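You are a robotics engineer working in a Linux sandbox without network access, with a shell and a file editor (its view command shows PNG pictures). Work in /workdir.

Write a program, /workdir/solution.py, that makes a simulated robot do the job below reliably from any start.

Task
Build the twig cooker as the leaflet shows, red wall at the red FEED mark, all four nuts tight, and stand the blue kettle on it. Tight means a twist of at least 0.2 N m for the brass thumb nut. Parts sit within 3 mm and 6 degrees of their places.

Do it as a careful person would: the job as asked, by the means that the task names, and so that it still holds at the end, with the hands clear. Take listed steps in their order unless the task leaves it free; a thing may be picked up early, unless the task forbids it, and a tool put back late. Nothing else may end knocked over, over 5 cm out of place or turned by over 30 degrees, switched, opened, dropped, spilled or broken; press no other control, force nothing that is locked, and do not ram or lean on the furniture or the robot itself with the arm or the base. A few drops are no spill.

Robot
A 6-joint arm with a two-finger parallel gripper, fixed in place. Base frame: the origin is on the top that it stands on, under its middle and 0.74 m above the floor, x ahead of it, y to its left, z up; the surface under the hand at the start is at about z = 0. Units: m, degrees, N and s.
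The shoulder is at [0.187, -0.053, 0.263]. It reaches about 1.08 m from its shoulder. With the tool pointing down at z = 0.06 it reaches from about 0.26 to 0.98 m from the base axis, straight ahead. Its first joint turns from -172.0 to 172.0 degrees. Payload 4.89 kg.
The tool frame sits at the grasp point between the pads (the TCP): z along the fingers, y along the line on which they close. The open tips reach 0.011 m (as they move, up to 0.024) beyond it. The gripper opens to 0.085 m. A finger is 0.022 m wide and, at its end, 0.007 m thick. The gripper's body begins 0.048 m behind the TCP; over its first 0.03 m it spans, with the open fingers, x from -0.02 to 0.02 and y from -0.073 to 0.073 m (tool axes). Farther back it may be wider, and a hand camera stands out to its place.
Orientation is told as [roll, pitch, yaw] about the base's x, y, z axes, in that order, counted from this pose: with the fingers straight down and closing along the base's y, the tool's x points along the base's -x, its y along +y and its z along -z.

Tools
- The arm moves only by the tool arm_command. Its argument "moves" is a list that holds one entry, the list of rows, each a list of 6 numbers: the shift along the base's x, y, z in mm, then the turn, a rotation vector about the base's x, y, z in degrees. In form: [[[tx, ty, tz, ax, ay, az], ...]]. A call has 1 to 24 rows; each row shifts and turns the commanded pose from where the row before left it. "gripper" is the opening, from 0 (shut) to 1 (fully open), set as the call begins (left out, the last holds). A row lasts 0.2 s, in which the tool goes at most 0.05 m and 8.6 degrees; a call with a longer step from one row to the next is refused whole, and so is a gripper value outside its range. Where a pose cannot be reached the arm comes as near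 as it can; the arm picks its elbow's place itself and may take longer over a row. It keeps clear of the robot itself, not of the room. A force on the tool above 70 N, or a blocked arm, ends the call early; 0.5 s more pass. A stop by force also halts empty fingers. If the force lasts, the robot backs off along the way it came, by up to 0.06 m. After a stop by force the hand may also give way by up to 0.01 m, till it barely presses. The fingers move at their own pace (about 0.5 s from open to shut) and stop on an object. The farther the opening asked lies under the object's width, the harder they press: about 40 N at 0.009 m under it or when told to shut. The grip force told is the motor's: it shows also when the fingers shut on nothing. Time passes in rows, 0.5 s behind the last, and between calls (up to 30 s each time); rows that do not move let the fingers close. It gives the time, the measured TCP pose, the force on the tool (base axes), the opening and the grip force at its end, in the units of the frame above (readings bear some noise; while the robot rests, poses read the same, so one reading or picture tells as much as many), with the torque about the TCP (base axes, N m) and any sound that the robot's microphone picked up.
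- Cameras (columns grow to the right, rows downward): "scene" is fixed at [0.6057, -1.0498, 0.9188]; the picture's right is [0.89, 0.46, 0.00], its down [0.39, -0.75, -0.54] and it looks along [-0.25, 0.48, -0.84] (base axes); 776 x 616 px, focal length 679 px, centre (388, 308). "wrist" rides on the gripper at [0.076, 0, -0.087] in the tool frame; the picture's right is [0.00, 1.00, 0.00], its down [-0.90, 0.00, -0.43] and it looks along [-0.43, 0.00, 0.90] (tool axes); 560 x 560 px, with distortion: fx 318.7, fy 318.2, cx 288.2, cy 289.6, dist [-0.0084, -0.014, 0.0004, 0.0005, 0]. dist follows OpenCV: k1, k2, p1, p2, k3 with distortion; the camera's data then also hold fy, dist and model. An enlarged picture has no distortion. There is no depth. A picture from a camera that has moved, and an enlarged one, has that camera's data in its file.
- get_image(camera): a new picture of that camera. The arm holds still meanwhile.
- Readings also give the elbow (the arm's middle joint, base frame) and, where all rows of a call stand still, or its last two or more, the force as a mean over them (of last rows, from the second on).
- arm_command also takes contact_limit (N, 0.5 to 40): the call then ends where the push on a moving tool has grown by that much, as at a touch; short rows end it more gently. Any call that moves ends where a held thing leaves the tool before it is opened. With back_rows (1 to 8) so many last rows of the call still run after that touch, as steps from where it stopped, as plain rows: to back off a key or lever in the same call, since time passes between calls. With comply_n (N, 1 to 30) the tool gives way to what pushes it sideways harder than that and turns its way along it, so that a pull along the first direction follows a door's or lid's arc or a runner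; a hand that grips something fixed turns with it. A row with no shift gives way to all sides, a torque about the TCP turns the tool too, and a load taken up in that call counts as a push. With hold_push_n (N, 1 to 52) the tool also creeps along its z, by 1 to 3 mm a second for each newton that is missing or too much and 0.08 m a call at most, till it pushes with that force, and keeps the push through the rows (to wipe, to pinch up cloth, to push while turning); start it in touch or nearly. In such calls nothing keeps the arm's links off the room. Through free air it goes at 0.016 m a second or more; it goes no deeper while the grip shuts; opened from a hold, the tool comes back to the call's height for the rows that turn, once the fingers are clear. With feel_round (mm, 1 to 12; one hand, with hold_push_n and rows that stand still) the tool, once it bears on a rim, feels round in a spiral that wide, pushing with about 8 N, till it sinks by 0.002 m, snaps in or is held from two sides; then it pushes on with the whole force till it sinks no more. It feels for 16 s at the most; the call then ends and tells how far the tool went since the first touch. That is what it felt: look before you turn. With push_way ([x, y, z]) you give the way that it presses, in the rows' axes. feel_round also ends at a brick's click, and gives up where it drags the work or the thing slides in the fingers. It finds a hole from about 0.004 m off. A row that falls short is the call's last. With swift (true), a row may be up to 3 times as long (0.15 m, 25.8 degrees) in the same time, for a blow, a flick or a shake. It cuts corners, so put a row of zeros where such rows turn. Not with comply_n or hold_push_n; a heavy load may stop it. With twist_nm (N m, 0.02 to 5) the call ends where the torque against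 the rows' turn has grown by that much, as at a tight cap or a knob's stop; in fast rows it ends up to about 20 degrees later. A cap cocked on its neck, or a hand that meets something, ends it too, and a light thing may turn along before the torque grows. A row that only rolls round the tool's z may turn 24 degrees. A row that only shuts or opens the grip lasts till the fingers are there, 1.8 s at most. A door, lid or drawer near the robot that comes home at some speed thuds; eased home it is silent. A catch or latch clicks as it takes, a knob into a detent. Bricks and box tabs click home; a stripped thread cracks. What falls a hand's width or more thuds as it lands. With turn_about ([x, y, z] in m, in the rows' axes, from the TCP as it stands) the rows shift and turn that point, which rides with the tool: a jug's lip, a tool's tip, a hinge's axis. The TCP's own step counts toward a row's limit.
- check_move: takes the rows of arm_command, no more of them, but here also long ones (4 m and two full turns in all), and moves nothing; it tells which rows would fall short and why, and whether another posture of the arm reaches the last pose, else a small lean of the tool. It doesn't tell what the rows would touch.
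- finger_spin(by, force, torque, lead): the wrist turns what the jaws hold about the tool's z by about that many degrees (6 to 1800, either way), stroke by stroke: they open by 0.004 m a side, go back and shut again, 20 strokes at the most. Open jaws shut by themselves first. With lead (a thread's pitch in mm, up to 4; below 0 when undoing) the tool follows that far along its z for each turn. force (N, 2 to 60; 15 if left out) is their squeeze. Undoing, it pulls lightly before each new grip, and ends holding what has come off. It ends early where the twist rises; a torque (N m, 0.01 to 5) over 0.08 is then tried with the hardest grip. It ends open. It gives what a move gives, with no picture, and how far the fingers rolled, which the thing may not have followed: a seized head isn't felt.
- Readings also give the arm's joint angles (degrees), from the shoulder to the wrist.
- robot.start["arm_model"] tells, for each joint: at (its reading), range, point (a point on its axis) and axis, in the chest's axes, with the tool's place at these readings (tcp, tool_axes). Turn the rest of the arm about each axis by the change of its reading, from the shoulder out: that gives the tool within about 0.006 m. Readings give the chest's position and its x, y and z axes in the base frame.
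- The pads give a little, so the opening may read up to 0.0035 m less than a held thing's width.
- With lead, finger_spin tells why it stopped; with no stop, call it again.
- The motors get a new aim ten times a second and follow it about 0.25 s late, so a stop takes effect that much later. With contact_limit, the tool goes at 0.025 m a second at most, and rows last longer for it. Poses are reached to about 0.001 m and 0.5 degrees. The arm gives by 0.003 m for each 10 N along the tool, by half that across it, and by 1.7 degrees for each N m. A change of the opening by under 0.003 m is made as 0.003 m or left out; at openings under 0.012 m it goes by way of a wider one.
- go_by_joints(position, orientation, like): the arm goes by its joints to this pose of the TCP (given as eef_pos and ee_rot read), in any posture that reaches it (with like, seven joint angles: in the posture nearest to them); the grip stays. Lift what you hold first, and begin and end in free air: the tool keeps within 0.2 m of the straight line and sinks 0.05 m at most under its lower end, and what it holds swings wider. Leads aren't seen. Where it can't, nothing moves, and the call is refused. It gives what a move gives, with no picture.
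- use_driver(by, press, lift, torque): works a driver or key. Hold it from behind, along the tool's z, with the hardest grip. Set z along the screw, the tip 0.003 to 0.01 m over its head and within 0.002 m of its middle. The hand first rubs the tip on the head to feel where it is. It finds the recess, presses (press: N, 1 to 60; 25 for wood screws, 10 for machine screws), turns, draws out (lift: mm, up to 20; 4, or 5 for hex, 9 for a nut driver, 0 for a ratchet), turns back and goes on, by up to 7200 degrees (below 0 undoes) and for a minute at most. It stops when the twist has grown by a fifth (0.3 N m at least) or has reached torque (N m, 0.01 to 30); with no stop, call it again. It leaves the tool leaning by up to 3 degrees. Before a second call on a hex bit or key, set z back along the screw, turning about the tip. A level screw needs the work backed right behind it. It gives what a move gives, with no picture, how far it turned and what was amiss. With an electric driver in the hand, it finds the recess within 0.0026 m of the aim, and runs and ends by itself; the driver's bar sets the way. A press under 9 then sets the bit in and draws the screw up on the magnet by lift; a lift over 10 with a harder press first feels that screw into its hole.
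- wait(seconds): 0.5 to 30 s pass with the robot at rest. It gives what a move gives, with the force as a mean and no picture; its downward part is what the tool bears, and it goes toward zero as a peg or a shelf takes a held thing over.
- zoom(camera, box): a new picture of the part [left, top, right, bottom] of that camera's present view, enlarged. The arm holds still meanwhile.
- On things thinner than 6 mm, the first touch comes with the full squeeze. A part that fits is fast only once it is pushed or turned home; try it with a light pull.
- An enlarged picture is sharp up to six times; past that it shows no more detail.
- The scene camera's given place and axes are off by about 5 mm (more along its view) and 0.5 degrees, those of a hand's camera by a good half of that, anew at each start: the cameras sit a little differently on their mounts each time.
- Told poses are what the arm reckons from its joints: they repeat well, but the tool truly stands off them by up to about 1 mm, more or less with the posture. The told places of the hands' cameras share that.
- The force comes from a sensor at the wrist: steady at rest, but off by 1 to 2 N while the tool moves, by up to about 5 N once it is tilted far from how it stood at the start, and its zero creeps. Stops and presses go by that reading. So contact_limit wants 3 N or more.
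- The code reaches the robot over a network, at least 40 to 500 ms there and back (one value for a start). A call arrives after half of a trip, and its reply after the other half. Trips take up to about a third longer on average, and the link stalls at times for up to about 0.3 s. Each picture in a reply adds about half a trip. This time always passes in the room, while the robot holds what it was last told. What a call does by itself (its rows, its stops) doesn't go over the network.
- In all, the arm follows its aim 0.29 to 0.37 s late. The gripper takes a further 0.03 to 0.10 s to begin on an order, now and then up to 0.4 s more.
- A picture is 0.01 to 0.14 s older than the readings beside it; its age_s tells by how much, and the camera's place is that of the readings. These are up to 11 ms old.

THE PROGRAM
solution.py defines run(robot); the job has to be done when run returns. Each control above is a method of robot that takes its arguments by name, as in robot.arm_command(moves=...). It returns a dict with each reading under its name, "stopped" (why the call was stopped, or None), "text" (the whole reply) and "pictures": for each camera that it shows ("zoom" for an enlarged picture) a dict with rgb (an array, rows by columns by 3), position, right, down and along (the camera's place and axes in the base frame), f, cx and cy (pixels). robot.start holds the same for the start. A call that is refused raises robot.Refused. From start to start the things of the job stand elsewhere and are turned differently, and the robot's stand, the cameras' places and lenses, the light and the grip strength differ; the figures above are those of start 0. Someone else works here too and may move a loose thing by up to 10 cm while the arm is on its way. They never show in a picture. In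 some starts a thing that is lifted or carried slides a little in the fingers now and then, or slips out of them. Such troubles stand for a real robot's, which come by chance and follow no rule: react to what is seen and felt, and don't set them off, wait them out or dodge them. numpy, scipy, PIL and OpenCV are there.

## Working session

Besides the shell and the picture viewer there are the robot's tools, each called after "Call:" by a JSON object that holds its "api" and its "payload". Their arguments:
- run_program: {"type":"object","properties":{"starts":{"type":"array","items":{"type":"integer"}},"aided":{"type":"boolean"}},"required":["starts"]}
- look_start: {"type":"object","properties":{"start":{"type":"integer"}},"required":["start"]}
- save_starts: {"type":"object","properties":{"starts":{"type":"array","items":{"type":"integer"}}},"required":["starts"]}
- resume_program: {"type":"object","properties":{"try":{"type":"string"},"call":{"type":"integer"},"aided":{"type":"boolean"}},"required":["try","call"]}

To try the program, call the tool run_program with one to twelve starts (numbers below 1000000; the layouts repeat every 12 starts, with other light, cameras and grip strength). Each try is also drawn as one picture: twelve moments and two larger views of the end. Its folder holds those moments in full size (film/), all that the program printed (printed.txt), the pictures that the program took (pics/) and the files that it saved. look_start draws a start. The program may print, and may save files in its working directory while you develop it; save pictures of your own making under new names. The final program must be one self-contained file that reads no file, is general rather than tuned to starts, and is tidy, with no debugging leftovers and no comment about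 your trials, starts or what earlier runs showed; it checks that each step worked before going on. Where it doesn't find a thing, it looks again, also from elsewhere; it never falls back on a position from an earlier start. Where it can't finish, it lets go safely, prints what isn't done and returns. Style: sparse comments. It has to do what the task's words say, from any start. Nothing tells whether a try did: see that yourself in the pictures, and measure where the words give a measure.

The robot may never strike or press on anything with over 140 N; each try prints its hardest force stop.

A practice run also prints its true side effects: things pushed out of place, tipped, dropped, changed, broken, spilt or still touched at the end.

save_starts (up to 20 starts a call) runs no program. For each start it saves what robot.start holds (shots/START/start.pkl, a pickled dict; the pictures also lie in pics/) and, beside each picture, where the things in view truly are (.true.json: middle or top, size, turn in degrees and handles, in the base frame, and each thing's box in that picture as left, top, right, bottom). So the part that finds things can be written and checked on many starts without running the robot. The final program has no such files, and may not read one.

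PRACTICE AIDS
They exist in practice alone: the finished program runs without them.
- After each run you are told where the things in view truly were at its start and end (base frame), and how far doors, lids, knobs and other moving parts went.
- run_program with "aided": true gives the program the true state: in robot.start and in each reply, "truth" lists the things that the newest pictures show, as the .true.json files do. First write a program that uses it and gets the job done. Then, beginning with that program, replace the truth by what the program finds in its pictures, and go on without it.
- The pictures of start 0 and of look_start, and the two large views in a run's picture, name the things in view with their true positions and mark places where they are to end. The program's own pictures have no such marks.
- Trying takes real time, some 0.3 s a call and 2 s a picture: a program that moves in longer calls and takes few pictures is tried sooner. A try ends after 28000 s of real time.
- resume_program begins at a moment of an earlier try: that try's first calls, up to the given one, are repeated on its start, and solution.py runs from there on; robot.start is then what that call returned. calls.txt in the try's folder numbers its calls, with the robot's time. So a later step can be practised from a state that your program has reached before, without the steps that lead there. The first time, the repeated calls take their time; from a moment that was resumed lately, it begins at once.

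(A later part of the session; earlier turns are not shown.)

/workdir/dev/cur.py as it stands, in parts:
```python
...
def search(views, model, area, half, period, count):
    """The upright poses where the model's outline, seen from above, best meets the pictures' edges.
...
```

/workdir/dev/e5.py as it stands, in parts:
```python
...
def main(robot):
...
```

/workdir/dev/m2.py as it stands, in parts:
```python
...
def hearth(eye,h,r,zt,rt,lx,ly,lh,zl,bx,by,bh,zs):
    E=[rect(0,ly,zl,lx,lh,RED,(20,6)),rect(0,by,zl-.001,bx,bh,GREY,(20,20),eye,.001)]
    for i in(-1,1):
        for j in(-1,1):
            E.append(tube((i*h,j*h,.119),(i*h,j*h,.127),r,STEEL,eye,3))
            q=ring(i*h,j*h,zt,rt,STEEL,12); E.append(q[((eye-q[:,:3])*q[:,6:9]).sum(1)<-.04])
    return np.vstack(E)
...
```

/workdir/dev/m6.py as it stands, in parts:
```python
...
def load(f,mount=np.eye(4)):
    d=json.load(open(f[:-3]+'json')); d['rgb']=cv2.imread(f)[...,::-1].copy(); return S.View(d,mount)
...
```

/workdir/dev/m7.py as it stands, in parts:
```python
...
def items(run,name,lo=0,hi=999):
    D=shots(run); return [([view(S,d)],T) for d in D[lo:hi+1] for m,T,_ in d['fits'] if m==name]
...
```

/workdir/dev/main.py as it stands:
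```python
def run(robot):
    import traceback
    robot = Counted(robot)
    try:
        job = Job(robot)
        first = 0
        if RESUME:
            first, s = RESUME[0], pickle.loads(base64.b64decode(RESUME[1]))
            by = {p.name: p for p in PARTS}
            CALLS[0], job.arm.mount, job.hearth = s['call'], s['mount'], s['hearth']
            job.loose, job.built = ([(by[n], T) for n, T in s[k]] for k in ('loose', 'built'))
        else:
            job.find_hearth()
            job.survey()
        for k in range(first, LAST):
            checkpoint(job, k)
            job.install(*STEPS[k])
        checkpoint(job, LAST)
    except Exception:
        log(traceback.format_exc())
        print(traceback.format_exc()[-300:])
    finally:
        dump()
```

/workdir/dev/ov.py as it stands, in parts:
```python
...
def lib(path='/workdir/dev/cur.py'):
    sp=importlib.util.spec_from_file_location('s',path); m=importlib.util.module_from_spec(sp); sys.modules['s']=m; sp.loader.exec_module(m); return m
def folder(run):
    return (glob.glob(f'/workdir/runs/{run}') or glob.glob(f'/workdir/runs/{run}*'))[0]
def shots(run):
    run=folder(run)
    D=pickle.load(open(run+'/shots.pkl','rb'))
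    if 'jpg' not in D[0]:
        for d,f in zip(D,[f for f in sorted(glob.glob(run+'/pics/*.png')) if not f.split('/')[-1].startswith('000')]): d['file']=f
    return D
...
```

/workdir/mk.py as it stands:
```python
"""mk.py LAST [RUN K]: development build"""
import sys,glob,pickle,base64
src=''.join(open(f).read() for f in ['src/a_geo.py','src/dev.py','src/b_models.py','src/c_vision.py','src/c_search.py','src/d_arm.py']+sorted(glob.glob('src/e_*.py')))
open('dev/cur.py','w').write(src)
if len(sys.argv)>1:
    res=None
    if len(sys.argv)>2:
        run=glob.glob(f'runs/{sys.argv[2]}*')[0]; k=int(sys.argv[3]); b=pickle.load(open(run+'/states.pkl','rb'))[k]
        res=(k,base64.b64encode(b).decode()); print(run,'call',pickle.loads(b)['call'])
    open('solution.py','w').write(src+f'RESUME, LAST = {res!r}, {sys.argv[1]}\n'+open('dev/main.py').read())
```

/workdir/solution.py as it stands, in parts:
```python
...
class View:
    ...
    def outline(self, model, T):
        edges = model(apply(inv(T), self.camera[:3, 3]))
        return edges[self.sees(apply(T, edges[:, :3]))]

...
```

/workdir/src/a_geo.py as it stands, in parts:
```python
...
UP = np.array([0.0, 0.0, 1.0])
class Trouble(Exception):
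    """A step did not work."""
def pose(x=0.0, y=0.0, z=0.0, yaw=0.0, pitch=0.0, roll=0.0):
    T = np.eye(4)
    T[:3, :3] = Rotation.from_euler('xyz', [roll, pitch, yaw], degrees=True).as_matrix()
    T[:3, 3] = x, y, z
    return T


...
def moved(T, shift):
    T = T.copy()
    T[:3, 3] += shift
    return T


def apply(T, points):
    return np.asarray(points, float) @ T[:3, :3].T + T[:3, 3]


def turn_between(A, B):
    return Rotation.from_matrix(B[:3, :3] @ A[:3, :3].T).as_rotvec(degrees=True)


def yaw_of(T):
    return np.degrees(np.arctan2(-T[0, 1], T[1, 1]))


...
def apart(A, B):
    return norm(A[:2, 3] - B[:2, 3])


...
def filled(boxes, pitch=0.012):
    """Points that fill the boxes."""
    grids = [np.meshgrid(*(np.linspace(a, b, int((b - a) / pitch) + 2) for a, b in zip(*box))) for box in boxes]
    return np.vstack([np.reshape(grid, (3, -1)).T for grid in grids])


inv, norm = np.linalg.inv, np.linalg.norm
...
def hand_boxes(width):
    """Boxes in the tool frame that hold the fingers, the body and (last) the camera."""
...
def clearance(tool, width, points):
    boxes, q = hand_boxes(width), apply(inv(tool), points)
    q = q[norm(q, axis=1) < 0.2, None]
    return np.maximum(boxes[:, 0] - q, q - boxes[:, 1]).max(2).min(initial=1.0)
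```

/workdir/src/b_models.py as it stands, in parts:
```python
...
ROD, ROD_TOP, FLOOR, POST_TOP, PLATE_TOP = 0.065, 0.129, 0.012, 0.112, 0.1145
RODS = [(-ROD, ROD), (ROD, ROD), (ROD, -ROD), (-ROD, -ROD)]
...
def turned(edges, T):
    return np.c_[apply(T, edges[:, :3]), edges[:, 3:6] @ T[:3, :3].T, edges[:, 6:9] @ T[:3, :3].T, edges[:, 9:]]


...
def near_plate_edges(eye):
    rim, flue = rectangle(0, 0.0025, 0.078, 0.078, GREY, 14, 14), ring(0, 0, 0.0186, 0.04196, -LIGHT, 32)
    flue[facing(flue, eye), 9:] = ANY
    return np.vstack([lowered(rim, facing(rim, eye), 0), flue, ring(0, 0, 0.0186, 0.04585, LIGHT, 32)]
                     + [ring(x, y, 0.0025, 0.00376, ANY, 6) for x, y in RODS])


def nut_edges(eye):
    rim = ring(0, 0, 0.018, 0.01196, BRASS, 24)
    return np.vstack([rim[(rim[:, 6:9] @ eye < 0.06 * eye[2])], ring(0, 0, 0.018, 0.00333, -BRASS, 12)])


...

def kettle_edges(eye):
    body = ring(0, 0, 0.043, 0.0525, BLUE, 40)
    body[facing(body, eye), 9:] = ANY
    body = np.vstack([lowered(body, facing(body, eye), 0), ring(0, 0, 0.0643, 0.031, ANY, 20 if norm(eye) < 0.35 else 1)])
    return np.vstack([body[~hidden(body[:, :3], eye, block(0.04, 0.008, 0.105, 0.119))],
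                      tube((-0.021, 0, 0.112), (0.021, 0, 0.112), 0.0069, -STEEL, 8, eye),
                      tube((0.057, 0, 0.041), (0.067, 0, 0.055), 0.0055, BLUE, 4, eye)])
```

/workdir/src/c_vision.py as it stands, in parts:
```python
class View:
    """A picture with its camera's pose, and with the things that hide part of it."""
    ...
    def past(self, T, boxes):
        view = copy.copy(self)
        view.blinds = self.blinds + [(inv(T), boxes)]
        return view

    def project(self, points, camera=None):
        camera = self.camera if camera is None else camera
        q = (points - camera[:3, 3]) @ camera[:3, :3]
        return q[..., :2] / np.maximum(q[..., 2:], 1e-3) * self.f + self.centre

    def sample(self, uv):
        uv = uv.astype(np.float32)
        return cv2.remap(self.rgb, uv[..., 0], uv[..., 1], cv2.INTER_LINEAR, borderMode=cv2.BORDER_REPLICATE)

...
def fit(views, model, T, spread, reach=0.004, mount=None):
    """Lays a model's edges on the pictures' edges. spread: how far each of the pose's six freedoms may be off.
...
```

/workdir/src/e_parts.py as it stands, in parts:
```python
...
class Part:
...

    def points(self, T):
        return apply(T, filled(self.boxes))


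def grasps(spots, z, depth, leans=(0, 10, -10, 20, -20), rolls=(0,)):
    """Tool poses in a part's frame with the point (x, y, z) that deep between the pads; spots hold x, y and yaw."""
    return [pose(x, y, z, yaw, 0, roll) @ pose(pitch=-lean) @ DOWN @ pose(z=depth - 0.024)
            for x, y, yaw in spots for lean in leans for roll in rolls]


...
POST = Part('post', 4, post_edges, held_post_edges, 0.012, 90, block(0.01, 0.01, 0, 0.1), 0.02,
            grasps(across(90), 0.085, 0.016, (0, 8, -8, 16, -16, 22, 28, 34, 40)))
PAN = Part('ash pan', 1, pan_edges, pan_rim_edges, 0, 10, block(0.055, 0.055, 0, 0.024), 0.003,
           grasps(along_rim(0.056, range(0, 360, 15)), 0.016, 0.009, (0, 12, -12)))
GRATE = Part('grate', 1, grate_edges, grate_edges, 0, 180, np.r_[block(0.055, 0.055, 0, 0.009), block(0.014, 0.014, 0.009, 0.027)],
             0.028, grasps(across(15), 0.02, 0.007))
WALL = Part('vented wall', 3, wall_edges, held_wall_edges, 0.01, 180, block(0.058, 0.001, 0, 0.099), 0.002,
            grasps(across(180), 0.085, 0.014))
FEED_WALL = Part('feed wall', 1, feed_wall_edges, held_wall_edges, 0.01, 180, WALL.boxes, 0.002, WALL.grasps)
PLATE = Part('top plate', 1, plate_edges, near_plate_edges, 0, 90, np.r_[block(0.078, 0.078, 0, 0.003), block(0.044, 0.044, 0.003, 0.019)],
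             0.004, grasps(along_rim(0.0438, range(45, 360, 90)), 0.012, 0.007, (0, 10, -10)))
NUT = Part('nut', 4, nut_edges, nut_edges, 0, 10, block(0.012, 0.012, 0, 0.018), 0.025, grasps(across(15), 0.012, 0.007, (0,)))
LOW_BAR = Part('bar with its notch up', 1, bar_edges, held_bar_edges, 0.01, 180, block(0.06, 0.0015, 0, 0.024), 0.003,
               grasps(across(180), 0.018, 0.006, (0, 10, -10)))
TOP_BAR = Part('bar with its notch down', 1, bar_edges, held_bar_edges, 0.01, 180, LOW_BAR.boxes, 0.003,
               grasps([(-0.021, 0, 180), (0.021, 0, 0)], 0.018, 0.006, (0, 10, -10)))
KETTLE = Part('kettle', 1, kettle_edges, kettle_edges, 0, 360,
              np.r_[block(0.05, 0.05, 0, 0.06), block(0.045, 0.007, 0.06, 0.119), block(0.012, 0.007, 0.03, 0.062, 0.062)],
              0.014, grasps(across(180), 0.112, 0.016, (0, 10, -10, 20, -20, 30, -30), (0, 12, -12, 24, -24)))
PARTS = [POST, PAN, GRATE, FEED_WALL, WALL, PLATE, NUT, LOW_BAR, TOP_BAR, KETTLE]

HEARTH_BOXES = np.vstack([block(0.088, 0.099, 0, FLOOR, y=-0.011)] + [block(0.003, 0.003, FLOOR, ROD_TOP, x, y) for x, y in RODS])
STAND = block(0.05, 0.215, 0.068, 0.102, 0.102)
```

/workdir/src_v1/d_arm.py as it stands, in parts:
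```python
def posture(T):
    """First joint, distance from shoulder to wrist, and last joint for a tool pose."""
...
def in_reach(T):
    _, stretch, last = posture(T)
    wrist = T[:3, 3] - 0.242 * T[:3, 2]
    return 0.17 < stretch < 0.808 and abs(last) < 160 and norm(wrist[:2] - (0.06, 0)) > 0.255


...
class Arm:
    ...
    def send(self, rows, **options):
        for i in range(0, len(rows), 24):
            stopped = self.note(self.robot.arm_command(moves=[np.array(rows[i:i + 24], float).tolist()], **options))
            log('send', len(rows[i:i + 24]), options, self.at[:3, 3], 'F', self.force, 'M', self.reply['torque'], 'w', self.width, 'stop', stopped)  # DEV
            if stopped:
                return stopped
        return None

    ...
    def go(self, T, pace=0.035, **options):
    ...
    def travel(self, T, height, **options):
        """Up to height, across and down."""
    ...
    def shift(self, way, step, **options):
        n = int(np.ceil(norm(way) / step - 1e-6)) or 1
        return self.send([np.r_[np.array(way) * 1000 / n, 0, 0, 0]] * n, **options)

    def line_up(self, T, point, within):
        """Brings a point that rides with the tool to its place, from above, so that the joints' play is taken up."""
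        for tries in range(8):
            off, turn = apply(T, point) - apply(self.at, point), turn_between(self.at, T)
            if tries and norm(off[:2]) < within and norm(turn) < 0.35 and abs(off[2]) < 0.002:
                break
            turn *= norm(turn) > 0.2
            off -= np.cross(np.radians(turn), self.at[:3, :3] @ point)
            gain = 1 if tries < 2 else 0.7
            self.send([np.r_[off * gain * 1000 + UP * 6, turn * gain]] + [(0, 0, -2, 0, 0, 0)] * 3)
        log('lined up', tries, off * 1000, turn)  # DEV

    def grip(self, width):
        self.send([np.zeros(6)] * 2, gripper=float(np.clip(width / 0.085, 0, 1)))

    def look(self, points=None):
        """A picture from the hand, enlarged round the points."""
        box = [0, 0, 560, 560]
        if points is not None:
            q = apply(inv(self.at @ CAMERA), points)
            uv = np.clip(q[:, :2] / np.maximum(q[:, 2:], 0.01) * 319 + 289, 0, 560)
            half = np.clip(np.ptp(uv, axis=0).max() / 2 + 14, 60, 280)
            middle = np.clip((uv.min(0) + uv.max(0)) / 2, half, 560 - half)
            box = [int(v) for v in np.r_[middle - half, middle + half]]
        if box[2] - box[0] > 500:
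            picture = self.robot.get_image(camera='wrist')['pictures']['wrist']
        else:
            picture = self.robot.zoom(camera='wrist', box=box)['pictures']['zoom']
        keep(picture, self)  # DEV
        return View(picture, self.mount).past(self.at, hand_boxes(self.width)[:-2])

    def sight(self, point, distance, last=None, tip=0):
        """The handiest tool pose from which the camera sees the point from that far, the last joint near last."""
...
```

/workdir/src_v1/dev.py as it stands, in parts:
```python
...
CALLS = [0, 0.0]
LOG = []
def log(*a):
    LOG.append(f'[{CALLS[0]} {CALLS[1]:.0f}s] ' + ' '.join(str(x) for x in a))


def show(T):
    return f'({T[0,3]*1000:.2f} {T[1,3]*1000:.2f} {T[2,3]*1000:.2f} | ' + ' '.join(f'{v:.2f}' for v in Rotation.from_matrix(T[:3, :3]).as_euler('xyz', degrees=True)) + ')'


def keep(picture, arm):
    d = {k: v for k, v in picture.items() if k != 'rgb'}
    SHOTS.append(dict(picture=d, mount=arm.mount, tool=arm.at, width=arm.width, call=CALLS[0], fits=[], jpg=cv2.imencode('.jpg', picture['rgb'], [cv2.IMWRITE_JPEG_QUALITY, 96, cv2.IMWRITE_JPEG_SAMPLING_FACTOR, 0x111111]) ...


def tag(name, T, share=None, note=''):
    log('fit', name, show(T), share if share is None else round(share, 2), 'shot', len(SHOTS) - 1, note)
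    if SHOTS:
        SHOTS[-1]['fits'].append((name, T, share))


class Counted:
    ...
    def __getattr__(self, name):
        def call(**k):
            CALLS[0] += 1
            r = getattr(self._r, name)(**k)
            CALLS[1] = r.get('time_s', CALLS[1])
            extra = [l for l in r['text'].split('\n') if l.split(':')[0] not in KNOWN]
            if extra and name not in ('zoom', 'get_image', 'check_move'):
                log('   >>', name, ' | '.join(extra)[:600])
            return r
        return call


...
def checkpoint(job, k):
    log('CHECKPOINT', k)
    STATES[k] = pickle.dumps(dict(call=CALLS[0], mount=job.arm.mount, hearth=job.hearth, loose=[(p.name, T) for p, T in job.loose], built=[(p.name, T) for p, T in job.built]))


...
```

View /workdir/v/a.png

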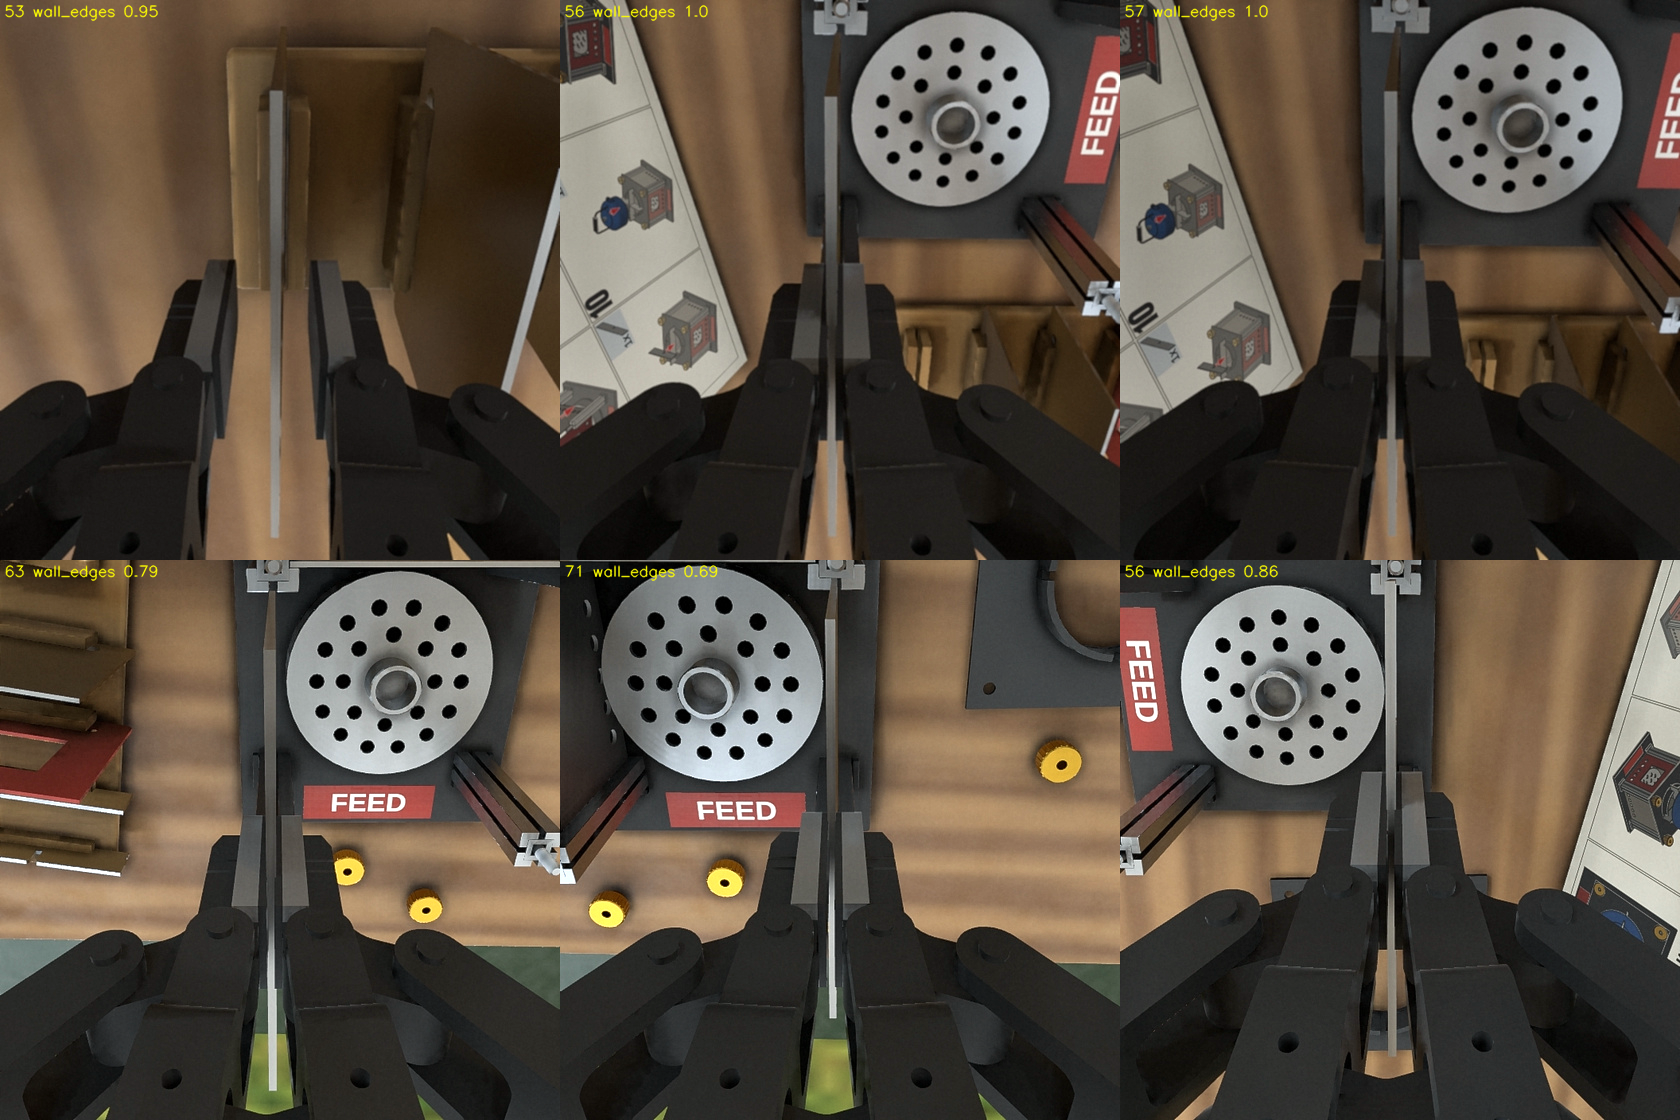

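```bash
cd /workdir && cat > src/e_z_job.py <<'E'
# How far a pose may be off: x, y, z in metres, then the turns about them in degrees.
ON_TABLE = (0.005, 0.005, 0.0005, 0.01, 0.01, 3)
IN_PLACE = (0.0015, 0.0015, 0.002, 0.3, 0.3, 1.5)
IN_HAND = (0.0015, 0.0006, 0.002, 1, 1.5, 0.3)
SHEET_IN_HAND = (0.0003, 0.0006, 0.002, 0.4, 0.05, 0.3)
SEEN = 0.6  # share of an outline that has to be met


class Job:
    def __init__(self, robot):
        self.robot, self.arm = robot, Arm(robot)
        self.hearth = self.rack = None
        self.loose, self.built = [], []   # parts with their poses: in the base frame, and in the hearth's
        self.part = self.hold = None      # what the fingers hold, and its pose in the tool frame
        self.origin = self.place = None   # where that was taken, and where in the hearth's frame it goes

    def count(self, part):
        return sum(p is part for p, _ in self.built)

    # Finding things

    def find_hearth(self):
        arm = self.arm
        scene = View(self.robot.start['pictures']['scene'])
        H = search([scene], base_edges, np.eye(4), (1, 1), 360, 1)[0][0]
        side, views = np.sign(posture(arm.at)[2]) or 1, []
        for last, distance, tip in ((0, 0.42, 0), (100, 0.3, 0), (100, 0.27, 20), (0, 0.25, 0), (-100, 0.27, 20), (-100, 0.33, -15)):
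            arm.travel(arm.sight(H[:3, 3] + UP * 0.04, distance, last * side, tip), 0 if views else 0.38)
            views.append(arm.look(apply(H, filled(HEARTH_BOXES * 1.2, 1))))
            if len(views) == 1:
                H = search(views, base_edges, H, (0.1, 0.1), 360, 1)[0][0]
        self.hearth, share, arm.mount = fit(views, hearth_edges, H, (0.01, 0.01, 0.001, 0.05, 0.05, 3), 0.008, np.eye(4))
        tag('hearth', self.hearth, share, show(arm.mount))  # DEV

    def spot(self, views, part, area, half, period, count):
        """The best places of a part in these pictures."""
        area, found = pose(*area[:2, 3], part.rest, yaw_of(area)), []
        for T, score in search(views, part.edges, area, half, period, count + 3 + self.count(part)):
            T, share = fit(views, part.edges, T, ON_TABLE, 0.006)
            found.append((share + score / 2, share, T))
        kept = []
        for _, share, T in sorted(found, key=lambda f: -f[0]):
            log('spot', part.name, show(T), round(share, 2), round(_, 2))  # DEV
            if share > 0.65 and apart(T, self.hearth) > 0.105 and all(apart(T, other) > 0.022 for other in kept):
                kept.append(T)
        return kept[:count]

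    def survey(self, parts, y=-0.07, distance=0.47):
        arm, views = self.arm, []
        for x in (0.38, 0.15, -0.15, -0.38):
            T = arm.sight(apply(self.hearth, (x, y, 0)), distance)
            if T is not None:
                arm.travel(T, 0.3)
                views.append(self.past_cooker(arm.look(), PARTS))
        for part in parts:
            kin = (LOW_BAR, TOP_BAR) if part in (LOW_BAR, TOP_BAR) else (part,)
            wanted = [p for p in kin for _ in range(p.count - self.count(p))]
            found = []
            if self.rack is not None and part in (WALL, LOW_BAR, TOP_BAR):
                found = self.spot(views, part, self.rack, (0.008, 0.3), 8, len(wanted))
            if len(found) < len(wanted):
                found = self.spot(views, part, self.hearth, (0.65, 0.5), part.period, len(wanted))
            if found and part is FEED_WALL:
                self.rack = found[0]
            self.loose = [(p, T) for p, T in self.loose if p not in kin] + list(zip(wanted, found))

    def past_cooker(self, view, parts):
        for part, place in self.built:
            if part in parts:
                view = view.past(self.hearth @ place, part.boxes)
        return view.past(self.arm.at @ self.hold, self.part.boxes) if self.part else view

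    def refit_hearth(self, view):
        if self.count(PLATE):
            view, model = self.past_cooker(view, (NUT, LOW_BAR, TOP_BAR)), closed_edges
        else:
            view, model = self.past_cooker(view, PARTS), hearth_edges
        H, share = fit([view], model, self.hearth, (0.0015, 0.0015, 0.0002, 0.01, 0.01, 0.5), 0.003)
        tag(model.__name__, H, share, 'hearth ' + show(inv(self.hearth) @ H))  # DEV
        if share < 0.45:
            raise Trouble('the hearth is not where it was')
        self.hearth = H

    def refit_hold(self, view):
        """Measures how the part sits in the fingers; it may have slid down."""
        part, hold, tool = self.part, self.hold, self.arm.at

        def in_tool(eye):
            return turned(part.held(apply(inv(hold), eye)), hold)

        def best(starts, spread):
            fits = [fit([view], in_tool, T, spread) for T in starts]
            return max(fits, key=lambda f: f[1] - 3 * norm((f[0] - tool)[:3, 3]) - 0.01 * norm(turn_between(tool, f[0])))

        slid = [moved(tool, -UP * sink) for sink in np.arange(0, 0.026, 0.004)]
        T, share = best([T @ pose(y=y) for T in slid for y in (0, 0.001, -0.001)], SHEET_IN_HAND if part.sheet else IN_HAND)
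        if share < 0.7:
            log('first', share, show(inv(tool) @ T))  # DEV
            T, share = best([T @ pose(x, pitch=pitch) for T in [T] + slid[:5] for x in (0, 0.004, -0.004) for pitch in (0, 4, -4, 8, -8)], IN_HAND)
        tag(part.held.__name__, T @ hold, share, 'in hand ' + show(inv(tool) @ T))  # DEV
        if share < 0.5:
            raise Trouble(f'the {part.name} is not in the fingers as it should be')
        self.hold = inv(tool) @ T @ hold
        return norm(((T - tool) @ hold)[:3, 3])

    def look_at_load(self):
        P = self.arm.at @ self.hold
        return self.arm.look(np.vstack([self.part.points(P), self.part.points(moved(P, -UP * 0.025))]))

    # Taking and carrying

    def cooker(self):
        return np.vstack([apply(self.hearth, filled(HEARTH_BOXES))] + [p.points(self.hearth @ T) for p, T in self.built])

    def plan(self, part, P, places):
        """The grasp, and the one of the equal places, that the arm reaches with most room and least lean."""
        cooker, opening = self.cooker(), part.width + 0.016
        around = np.vstack([cooker, filled(STAND)] + [p.points(T) for p, T in self.loose if T is not P])
        options = []
        for G in part.grasps:
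            take = P @ G
            if not (in_reach(take) and in_reach(moved(take, UP * 0.14))):
                continue
            cost = (1 + G[2, 2]) * 60 + max(0, 0.012 - clearance(take, opening, around)) * 2000 + abs(posture(take)[2]) / 200
            for place in places:
                put = self.hearth @ place @ G
                if in_reach(put) and in_reach(moved(put, UP * 0.14)):
                    behind = max(0, -put[:3, 2] @ self.hearth[:3, 1] - 0.3)
                    tight = max(0, 0.008 - clearance(put, opening, cooker)) * 2000
                    options.append((cost + tight + behind * 30 + abs(posture(put)[2]) / 200, G, place))
        if not options:
            raise Trouble(f'the {part.name} is out of reach')
        cost, G, place = min(options, key=lambda option: option[0])
        log('plan', part.name, round(cost, 2), show(G), show(place), posture(P @ G), posture(self.hearth @ place @ G), clearance(P @ G, opening, around), clearance(self.hearth @ place @ G, opening, cooker))  # DEV
        return G, place

    def safe_height(self, T):
        """The height of the tool, turned like T, at which hand and load pass over everything."""
        points = filled(hand_boxes(self.arm.width), 1)
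        if self.part:
            points = np.vstack([points, self.part.points(self.hold)])
        return (0.175 if self.count(LOW_BAR) else 0.16) - min((points @ A[2, :3]).min() for A in (T, self.arm.at))

    def nearest(self, part):
        for y, distance in ((-0.07, 0.47), (-0.2, 0.4), (0.1, 0.44)):
            if not any(p is part for p, _ in self.loose):
                self.survey([part], y, distance)
        waiting = [i for i, (p, _) in enumerate(self.loose) if p is part]
        if not waiting:
            raise Trouble(f'the {part.name} is not to be found')
        return min(waiting, key=lambda i: norm(self.loose[i][1][:2, 3]))

    def recheck(self, i, spread):
        """Looks whether a loose part is still there."""
        part, P = self.loose[i]
        view = self.arm.look(part.points(P))
        P, share = fit([view], part.edges if P[2, 3] < part.rest + 0.004 else part.held, P, spread, 1.3 * spread[0])
        tag(part.edges.__name__, P, share)  # DEV
        if share < SEEN:
            self.loose = [(p, T) for p, T in self.loose if p is not part]
            raise Trouble(f'the {part.name} is not where it was')
        self.loose[i] = part, P
        return P, view

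    def take(self, part, places):
        arm, i = self.arm, self.nearest(part)
        P = self.loose[i][1]
        G, self.place = self.plan(part, P, places)
        height = max(self.safe_height(P @ G), (P @ G)[2, 3] + 0.04)
        arm.travel(moved(P @ G, UP * (height - (P @ G)[2, 3])), height, gripper=(part.width + 0.016) / 0.085)
        P, view = self.recheck(i, ON_TABLE)
        if part in (LOW_BAR, TOP_BAR) and notch_up(view, P) != (part is LOW_BAR):
            other = {LOW_BAR: TOP_BAR, TOP_BAR: LOW_BAR}
            self.loose = [(other.get(p, p), T) for p, T in self.loose]
            raise Trouble('this is the other bar')
        arm.go(moved(P @ G, UP * 0.03), 0.005, contact_limit=6)
        P, _ = self.recheck(i, ON_TABLE)
        arm.go(P @ G, 0.005, contact_limit=6)
        P, _ = self.recheck(i, (0.002, 0.002, 0.0005, 0.01, 0.01, 1))
        arm.grip(0)
        del self.loose[i]
        if abs(arm.width - part.width) > 0.0015 + part.width / 8:
            raise Trouble(f'the fingers missed the {part.name}')
        log('hold vs nominal', show(inv(arm.at) @ P @ G), 'grip', arm.reply['gripper_force'], arm.width)  # DEV
        self.part, self.origin, self.hold = part, P, inv(G)
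        self.hold[0, 3] = (inv(arm.at) @ P)[0, 3]
        points = part.points(P)
        under = points[abs(points[:, 1]) < STAND[0, 1, 1] + 0.01, 0].min(initial=1) - STAND[0, 1, 0] - 0.012
        if under < 0:
            arm.move(UP * 0.004, 0.002)
            arm.move((-under, 0, 0), 0.005)
        arm.move(UP * 0.04, 0.005)
        self.refit_hold(self.look_at_load())

    # Placing

    def tool_for(self, above):
        return moved(self.hearth @ self.place @ inv(self.hold), UP * above)

    def above(self):
        return (self.arm.at @ self.hold - self.hearth @ self.place)[2, 3]

    def aim(self, entry):
        arm = self.arm
        T = self.tool_for(entry + 0.03)
        arm.travel(T, self.safe_height(T))
        self.refit_hearth(arm.look())
        view = self.look_at_load()
        self.refit_hold(view)
        if self.part is NUT:
            H, share = fit([self.past_cooker(view, [NUT])], rod_edges, self.hearth, (0.001, 0.001, 0.0002, 0.01, 0.01, 0.01), 0.002)
            tag('rod_edges', H, share, 'hearth ' + show(inv(self.hearth) @ H))  # DEV
            self.hearth = H if share > SEEN else self.hearth
        for _ in range(2):
            arm.line_up(self.tool_for(entry + 0.005), self.hold[:3, 3], 0.0003)
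            if self.refit_hold(self.look_at_load()) < 0.0012:
                break

    def lower(self, entry, seat=0.0):
        """Lowers the part till it bears, feeling for the way in where it meets a rim."""
        arm = self.arm
        stopped = arm.shift(-UP * (self.above() - max(entry - 0.008, seat)), 0.0008, contact_limit=4)
        for _ in range(2):
            if not stopped:
                if self.above() > seat + 0.008:
                    stopped = arm.shift(-UP * (self.above() - seat - 0.004), 0.004, contact_limit=8)
                stopped = stopped or arm.shift(-UP * (self.above() - seat + 0.008), 0.001, contact_limit=6)
            log('bottom', show(inv(self.hearth) @ arm.at @ self.hold))  # DEV
            if self.above() > seat + 0.0025:
                self.refit_hold(self.look_at_load())
            if self.above() < seat + 0.0025:
                return
            arm.send([np.zeros(6)] * 3, hold_push_n=6, feel_round=3, push_way=[0, 0, -1])
            log('bottom', show(inv(self.hearth) @ arm.at @ self.hold))  # DEV
            stopped = None
        if self.above() > seat + 0.0025:
            raise Trouble(f'the {self.part.name} does not go in')

    def screw(self):
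        """Runs the nut down in strokes of the wrist, then tightens it."""
        arm, seat, N = self.arm, self.hearth @ self.place, self.arm.at @ self.hold
        self.part, opening = None, (NUT.width + 0.011) / 0.085
        for _ in range(12):
            arm.roll(-SWING - posture(arm.at)[2], gripper=opening)
            N, share = fit([arm.look(NUT.points(N))], nut_edges, N, (0.002, 0.002, 0.003, 0.01, 0.01, 0.01))
            tag('nut_edges', N, share, 'placed ' + show(inv(self.hearth) @ N) + ' tool ' + show(inv(arm.at) @ N))  # DEV
            if share < SEEN or apart(N, seat) > 0.004:
                raise Trouble('the nut is not on its rod')
            off = (N @ NUT.grasps[0] - arm.at)[:3, 3]
            if arm.roll(2 * SWING, first=off * 0.7, sink=PITCH * SWING / 180, gripper=0, twist_nm=0.22) and N[2, 3] < seat[2, 3] + 0.002:
                break
        for twist in (0.3, 0.25, 0.22):
            arm.roll(-60 - posture(arm.at)[2], gripper=opening)
            if 'torque grew' in (arm.roll(60, pace=4, gripper=0, twist_nm=twist) or ''):
                return
        raise Trouble('the nut does not come tight')

    def let_go(self, part):
        arm = self.arm
        arm.grip(part.width + 0.016)
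        self.part = None
        arm.go(moved(arm.at, UP * max(0.06, self.safe_height(arm.at) - arm.at[2, 3])))

    def check(self, part):
        place = self.hearth @ self.place
        view = self.past_cooker(self.arm.look(part.points(place)), [POST] if part is PAN else [])
        model = part.edges if part.sheet else part.held
        T, share = max((fit([view], model, moved(place, UP * up), IN_PLACE) for up in (0, 0.005, 0.01)), key=lambda f: f[1] - 10 * f[0][2, 3])
        tag(model.__name__, T, share, 'placed ' + show(inv(place) @ T))  # DEV
        if share < 0.5:
            raise Trouble(f'the {part.name} is not in its place')
        if apart(T, place) > 0.0025 or T[2, 3] > place[2, 3] + 0.004:
            self.loose = [(part, T)] + [(p, A) for p, A in self.loose if p is not part]
            raise Trouble(f'the {part.name} sits badly')
        self.built.append((part, self.place))

    def install(self, part, x, y, z, yaw, entry):
        if self.part is None:
            self.take(part, [pose(x, y, z, yaw + turn) for turn in np.arange(0, 360, max(part.period, 30))])
        self.aim(entry)
        self.lower(entry, 0.006 if part is NUT else 0)
        if part is NUT:
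            self.screw()
        self.let_go(part)
        self.check(part)

    def back_off(self):
        arm = self.arm
        if self.part and abs(arm.width - self.part.width) > 0.0015 + self.part.width / 8:
            self.part = None
        if not self.part and arm.reply['gripper_force'] > 5:
            arm.grip(arm.width + 0.016)
        arm.shift(UP * max(0.02, self.safe_height(arm.at) - arm.at[2, 3]), 0.01)

    def step(self, step):
        for _ in range(6):
            try:
                self.install(*step)
                return
            except (Trouble, self.robot.Refused) as trouble:
                log('TROUBLE', trouble)  # DEV
                print(f'{step[0].name}: {trouble}')
                self.back_off()
                self.arm.look()  # DEV
                log('truth', [(t['name'], t['centre'], t['yaw'], t['tilt']) for t in TRUTH if t['tilt'] or step[0].name.split()[-1] in t['name']])  # DEV
                if 'not to be found' in str(trouble):
                    break
        raise Trouble(f'gave up on the {step[0].name}')


SWING, PITCH = 165, 0.001
STEPS = ([(POST, x, y, FLOOR, 0, ROD_TOP - FLOOR) for x, y in RODS]
         + [(PAN, 0, 0, FLOOR, 0, 0), (GRATE, 0, 0, FLOOR + 0.018, 0, 0.007)]
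         + [(WALL, x, y, FLOOR, yaw, 0.1) for x, y, yaw in ((0, ROD, 0), (-ROD, 0, 90), (ROD, 0, 90))]
         + [(FEED_WALL, 0, -ROD, FLOOR, 0, 0.1), (PLATE, 0, 0, POST_TOP, 0, ROD_TOP - POST_TOP)]
         + [(NUT, x, y, PLATE_TOP, 0, ROD_TOP - PLATE_TOP) for x, y in RODS]
         + [(LOW_BAR, 0, 0, 0.1225, 0, 0.008), (TOP_BAR, 0, 0, 0.1225, 90, 0.024), (KETTLE, 0, 0, 0.1465, 0, 0)])


E
python - <<'E'
s=open('src/d_arm.py').read()
s=s.replace('''    def line_up(''','''    def move(self, way, step):
        stopped = self.shift(way, step)
        if stopped:
            raise Trouble(stopped)

    def roll(self, angle, first=(0, 0, 0), sink=0.0, pace=23.5, **options):
        """Shifts by first while the fingers move, then turns about the tool's axis."""
        n = int(abs(angle) / pace) + 1
        rows = [np.r_[np.array(first) * 1000, 0, 0, 0]] * bool(np.any(first)) + [np.zeros(6)]
        return self.send(rows + [np.r_[0, 0, -sink * 1000 / n, self.at[:3, 2] * angle / n]] * n, **options)

    def line_up(''')
s=s.replace('''            self.send([np.r_[off * gain * 1000 + UP * 6, turn * gain]] + [(0, 0, -2, 0, 0, 0)] * 3)
''','''            first = np.r_[off * gain * 1000 + UP * 6, turn * gain]
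            n = int(max(norm(first[:3]) / 30, norm(first[3:]) / 6)) + 1
            stopped = self.send([first / n] * n + [(0, 0, -2, 0, 0, 0)] * 3)
            if stopped:
                raise Trouble(stopped)
''')
s=s.replace("        keep(picture, self)  # DEV","        keep(picture, self)  # DEV")
open('src/d_arm.py','w').write(s)
s=open('src/b_models.py').read()
s=s.replace('''def nut_edges''','''def closed_edges(eye):
    """The cooker with its top plate on, in the hearth's frame."""
    return turned(near_plate_edges(eye - UP * POST_TOP)[:-24], pose(z=POST_TOP))


def nut_edges''')
s=s.replace('''def kettle_edges''','''def notch_up(view, T):
    """Whether a bar's upper edge has a gap in its middle."""
    x = np.linspace(-0.009, 0.009, 37)
    shade = view.sample(view.project(apply(T, np.c_[x, 0 * x, 0 * x + 0.024]))[None])[0].sum(1)
    even = np.linspace(shade[:5].mean(), shade[-5:].mean(), len(x))
    log('notch', (shade / even)[::2].round(1))  # DEV
    return bool(np.sort(abs(shade / even - 1))[-4] > 0.25)


def kettle_edges''')
open('src/b_models.py','w').write(s)
s=open('src/e_parts.py').read()
s=s.replace('''    def points(self, T):''','''    @property
    def sheet(self):
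        return self.held in (held_wall_edges, held_bar_edges)

    def points(self, T):''')
s=s.replace("PARTS = [POST, PAN, GRATE, FEED_WALL, WALL, PLATE, NUT, LOW_BAR, TOP_BAR, KETTLE]","PARTS = [POST, PAN, GRATE, FEED_WALL, WALL, PLATE, NUT, LOW_BAR, KETTLE, TOP_BAR]")
open('src/e_parts.py','w').write(s)
s=open('src/dev.py').read()
s=s.replace('''def tag(name, T, share=None, note=''):
''','''TRUTH = []
HALF = dict(post=0.05, pan=0.012, grate=0.0135, wall=0.0495, plate=0.0093, nut=0.009, bar=0.012, kettle=0.06)


def tag(name, T, share=None, note=''):
    for key, half in HALF.items():
        things = [t for t in TRUTH if key in t['name'] and key in name]
        if things:
            c = apply(T, (0.0105 * (key == 'kettle'), 0, half))
            t = min(things, key=lambda t: norm(t['centre'] - c))
            note += f" TRUE {((t['centre'] - c) * 1000).round(1)} tilt {t['tilt']}"
''')
s=s.replace('''            CALLS[1] = r.get('time_s', CALLS[1])
''','''            CALLS[1] = r.get('time_s', CALLS[1])
            if r.get('truth') is not None and r.get('pictures'):
                t = r['truth']
                if not TRUTH: log('truth format', str(t)[:300])
                if isinstance(t, dict): t = t.get('things') or [x for v in t.values() for x in (v['things'] if isinstance(v, dict) else v)]
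                TRUTH[:] = [x for x in t if 'centre' in x and 'tilt' in x]
''')
s=s.replace("hearth=job.hearth,","hearth=job.hearth, rack=job.rack,")
open('src/dev.py','w').write(s)
s=open('dev/main.py').read()
s=s.replace("job.survey()","job.survey(PARTS[:-1])").replace("job.install(*STEPS[k])","job.step(STEPS[k])").replace("            job.loose, job.built =","            job.rack = s.get('rack')\n            job.loose, job.built =")
s=s.replace("print(traceback.format_exc()[-300:])","print(traceback.format_exc()[-120:])")
open('dev/main.py','w').write(s)
E
python mk.py 18; python - <<'E'
import sys; sys.path.insert(0,'/workdir/dev')
from ov import *
S=lib()
# offline checks of the new pieces on stored shots
D=shots('010')
for k in (46,47,53,54,52,59):
    d=D[k]; S.LOG.clear(); print(k,S.notch_up(view(S,d),d['fits'][0][1]),S.LOG[-1][8:])
import pickle
st=pickle.loads(pickle.load(open(folder('010')+'/states.pkl','rb'))[11]); H=st['hearth']
for k in (3,4,25,26,37,38,49,56,63):
    d=D[k]; v=view(S,d); T,sh=S.fit([v],S.closed_edges,H,(0.0015,0.0015,0.0002,0.01,0.01,0.5),0.003)
    T2,sh2=S.fit([v],S.rod_edges,T,(0.001,0.001,0.0002,0.01,0.01,0.01),0.002)
    print(k,round(sh,2),S.show(S.inv(H)@T),round(sh2,2),S.show(S.inv(H)@T2))
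E
```

```text
46 True otch [1.  1.  1.  1.  1.  1.  0.2 1.1 0.4 0.4 0.4 0.7 0.6 1.  1.  1.  1.  1.  1. ]
47 True otch [1.  1.  1.  1.  0.9 0.9 0.3 0.3 0.3 0.3 0.9 0.9 0.8 1.1 1.1 1.1 1.  1.  1. ]
53 False otch [1. 1. 1. 1. 1. 1. 1. 1. 1. 1. 1. 1. 1. 1. 1. 1. 1. 1. 1.]
54 False otch [1.  1.  1.  1.  0.9 0.9 0.9 0.9 0.9 0.9 0.9 1.  1.  1.  1.  1.  1.  1.  1. ]
52 True otch [1.  1.  1.  1.  1.  1.  0.2 0.4 0.3 0.4 0.3 0.7 0.8 1.  1.  1.  1.  1.  1. ]
59 False otch [1. 1. 1. 1. 1. 1. 1. 1. 1. 1. 1. 1. 1. 1. 1. 1. 1. 1. 1.]
3 1.0 (0.09 0.61 -0.08 | 0.00 0.00 -0.00) 0.92 (0.34 -0.07 -0.06 | 0.00 0.00 -0.00)
4 1.0 (-0.02 0.54 -0.15 | -0.00 -0.00 -0.15) 1.0 (0.03 -0.18 -0.12 | -0.00 -0.00 -0.15)
25 0.97 (-1.23 1.16 -0.01 | -0.00 0.00 -0.12) 0.79 (-0.66 0.56 -0.03 | -0.00 0.00 -0.12)
26 1.0 (-1.23 1.13 -0.02 | -0.00 -0.00 -0.10) 1.0 (-0.84 0.94 0.02 | -0.00 -0.00 -0.10)
37 0.98 (-1.14 1.27 0.07 | -0.00 0.00 0.03) 0.69 (-0.80 0.86 0.13 | -0.00 0.00 0.03)
38 0.0 (0.00 0.00 -0.00 | 0.00 0.00 0.00) 1.0 (-0.71 0.62 -0.01 | -0.00 -0.00 -0.00)
49 0.78 (-1.47 2.01 0.01 | -0.00 -0.00 -0.35) 0.52 (-1.18 1.37 -0.06 | 0.00 -0.00 -0.35)
56 0.85 (-1.63 1.93 -0.05 | -0.00 0.00 -0.37) 0.29 (-1.45 1.57 -0.23 | 0.00 0.00 -0.37)
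63 0.27 (-1.64 1.19 0.14 | 0.00 -0.00 -0.21) 0.3 (-2.20 1.35 0.11 | 0.00 -0.00 -0.21)
```

```bash
cd /workdir && python - <<'E'
s=open('src/e_z_job.py').read()
s=s.replace('''        H, share = fit([view], model, self.hearth, (0.0015''','''        if len(view.outline(model, self.hearth)) < 12:
            return
        H, share = fit([view], model, self.hearth, (0.0015''')
open('src/e_z_job.py','w').write(s)
E
python mk.py 18; python -c "import ast;ast.parse(open('/workdir/solution.py').read())"; python -m pyflakes solution.py 2>&1 | head; nproc
```

```text
python3.13: No module named pyflakes
2
```

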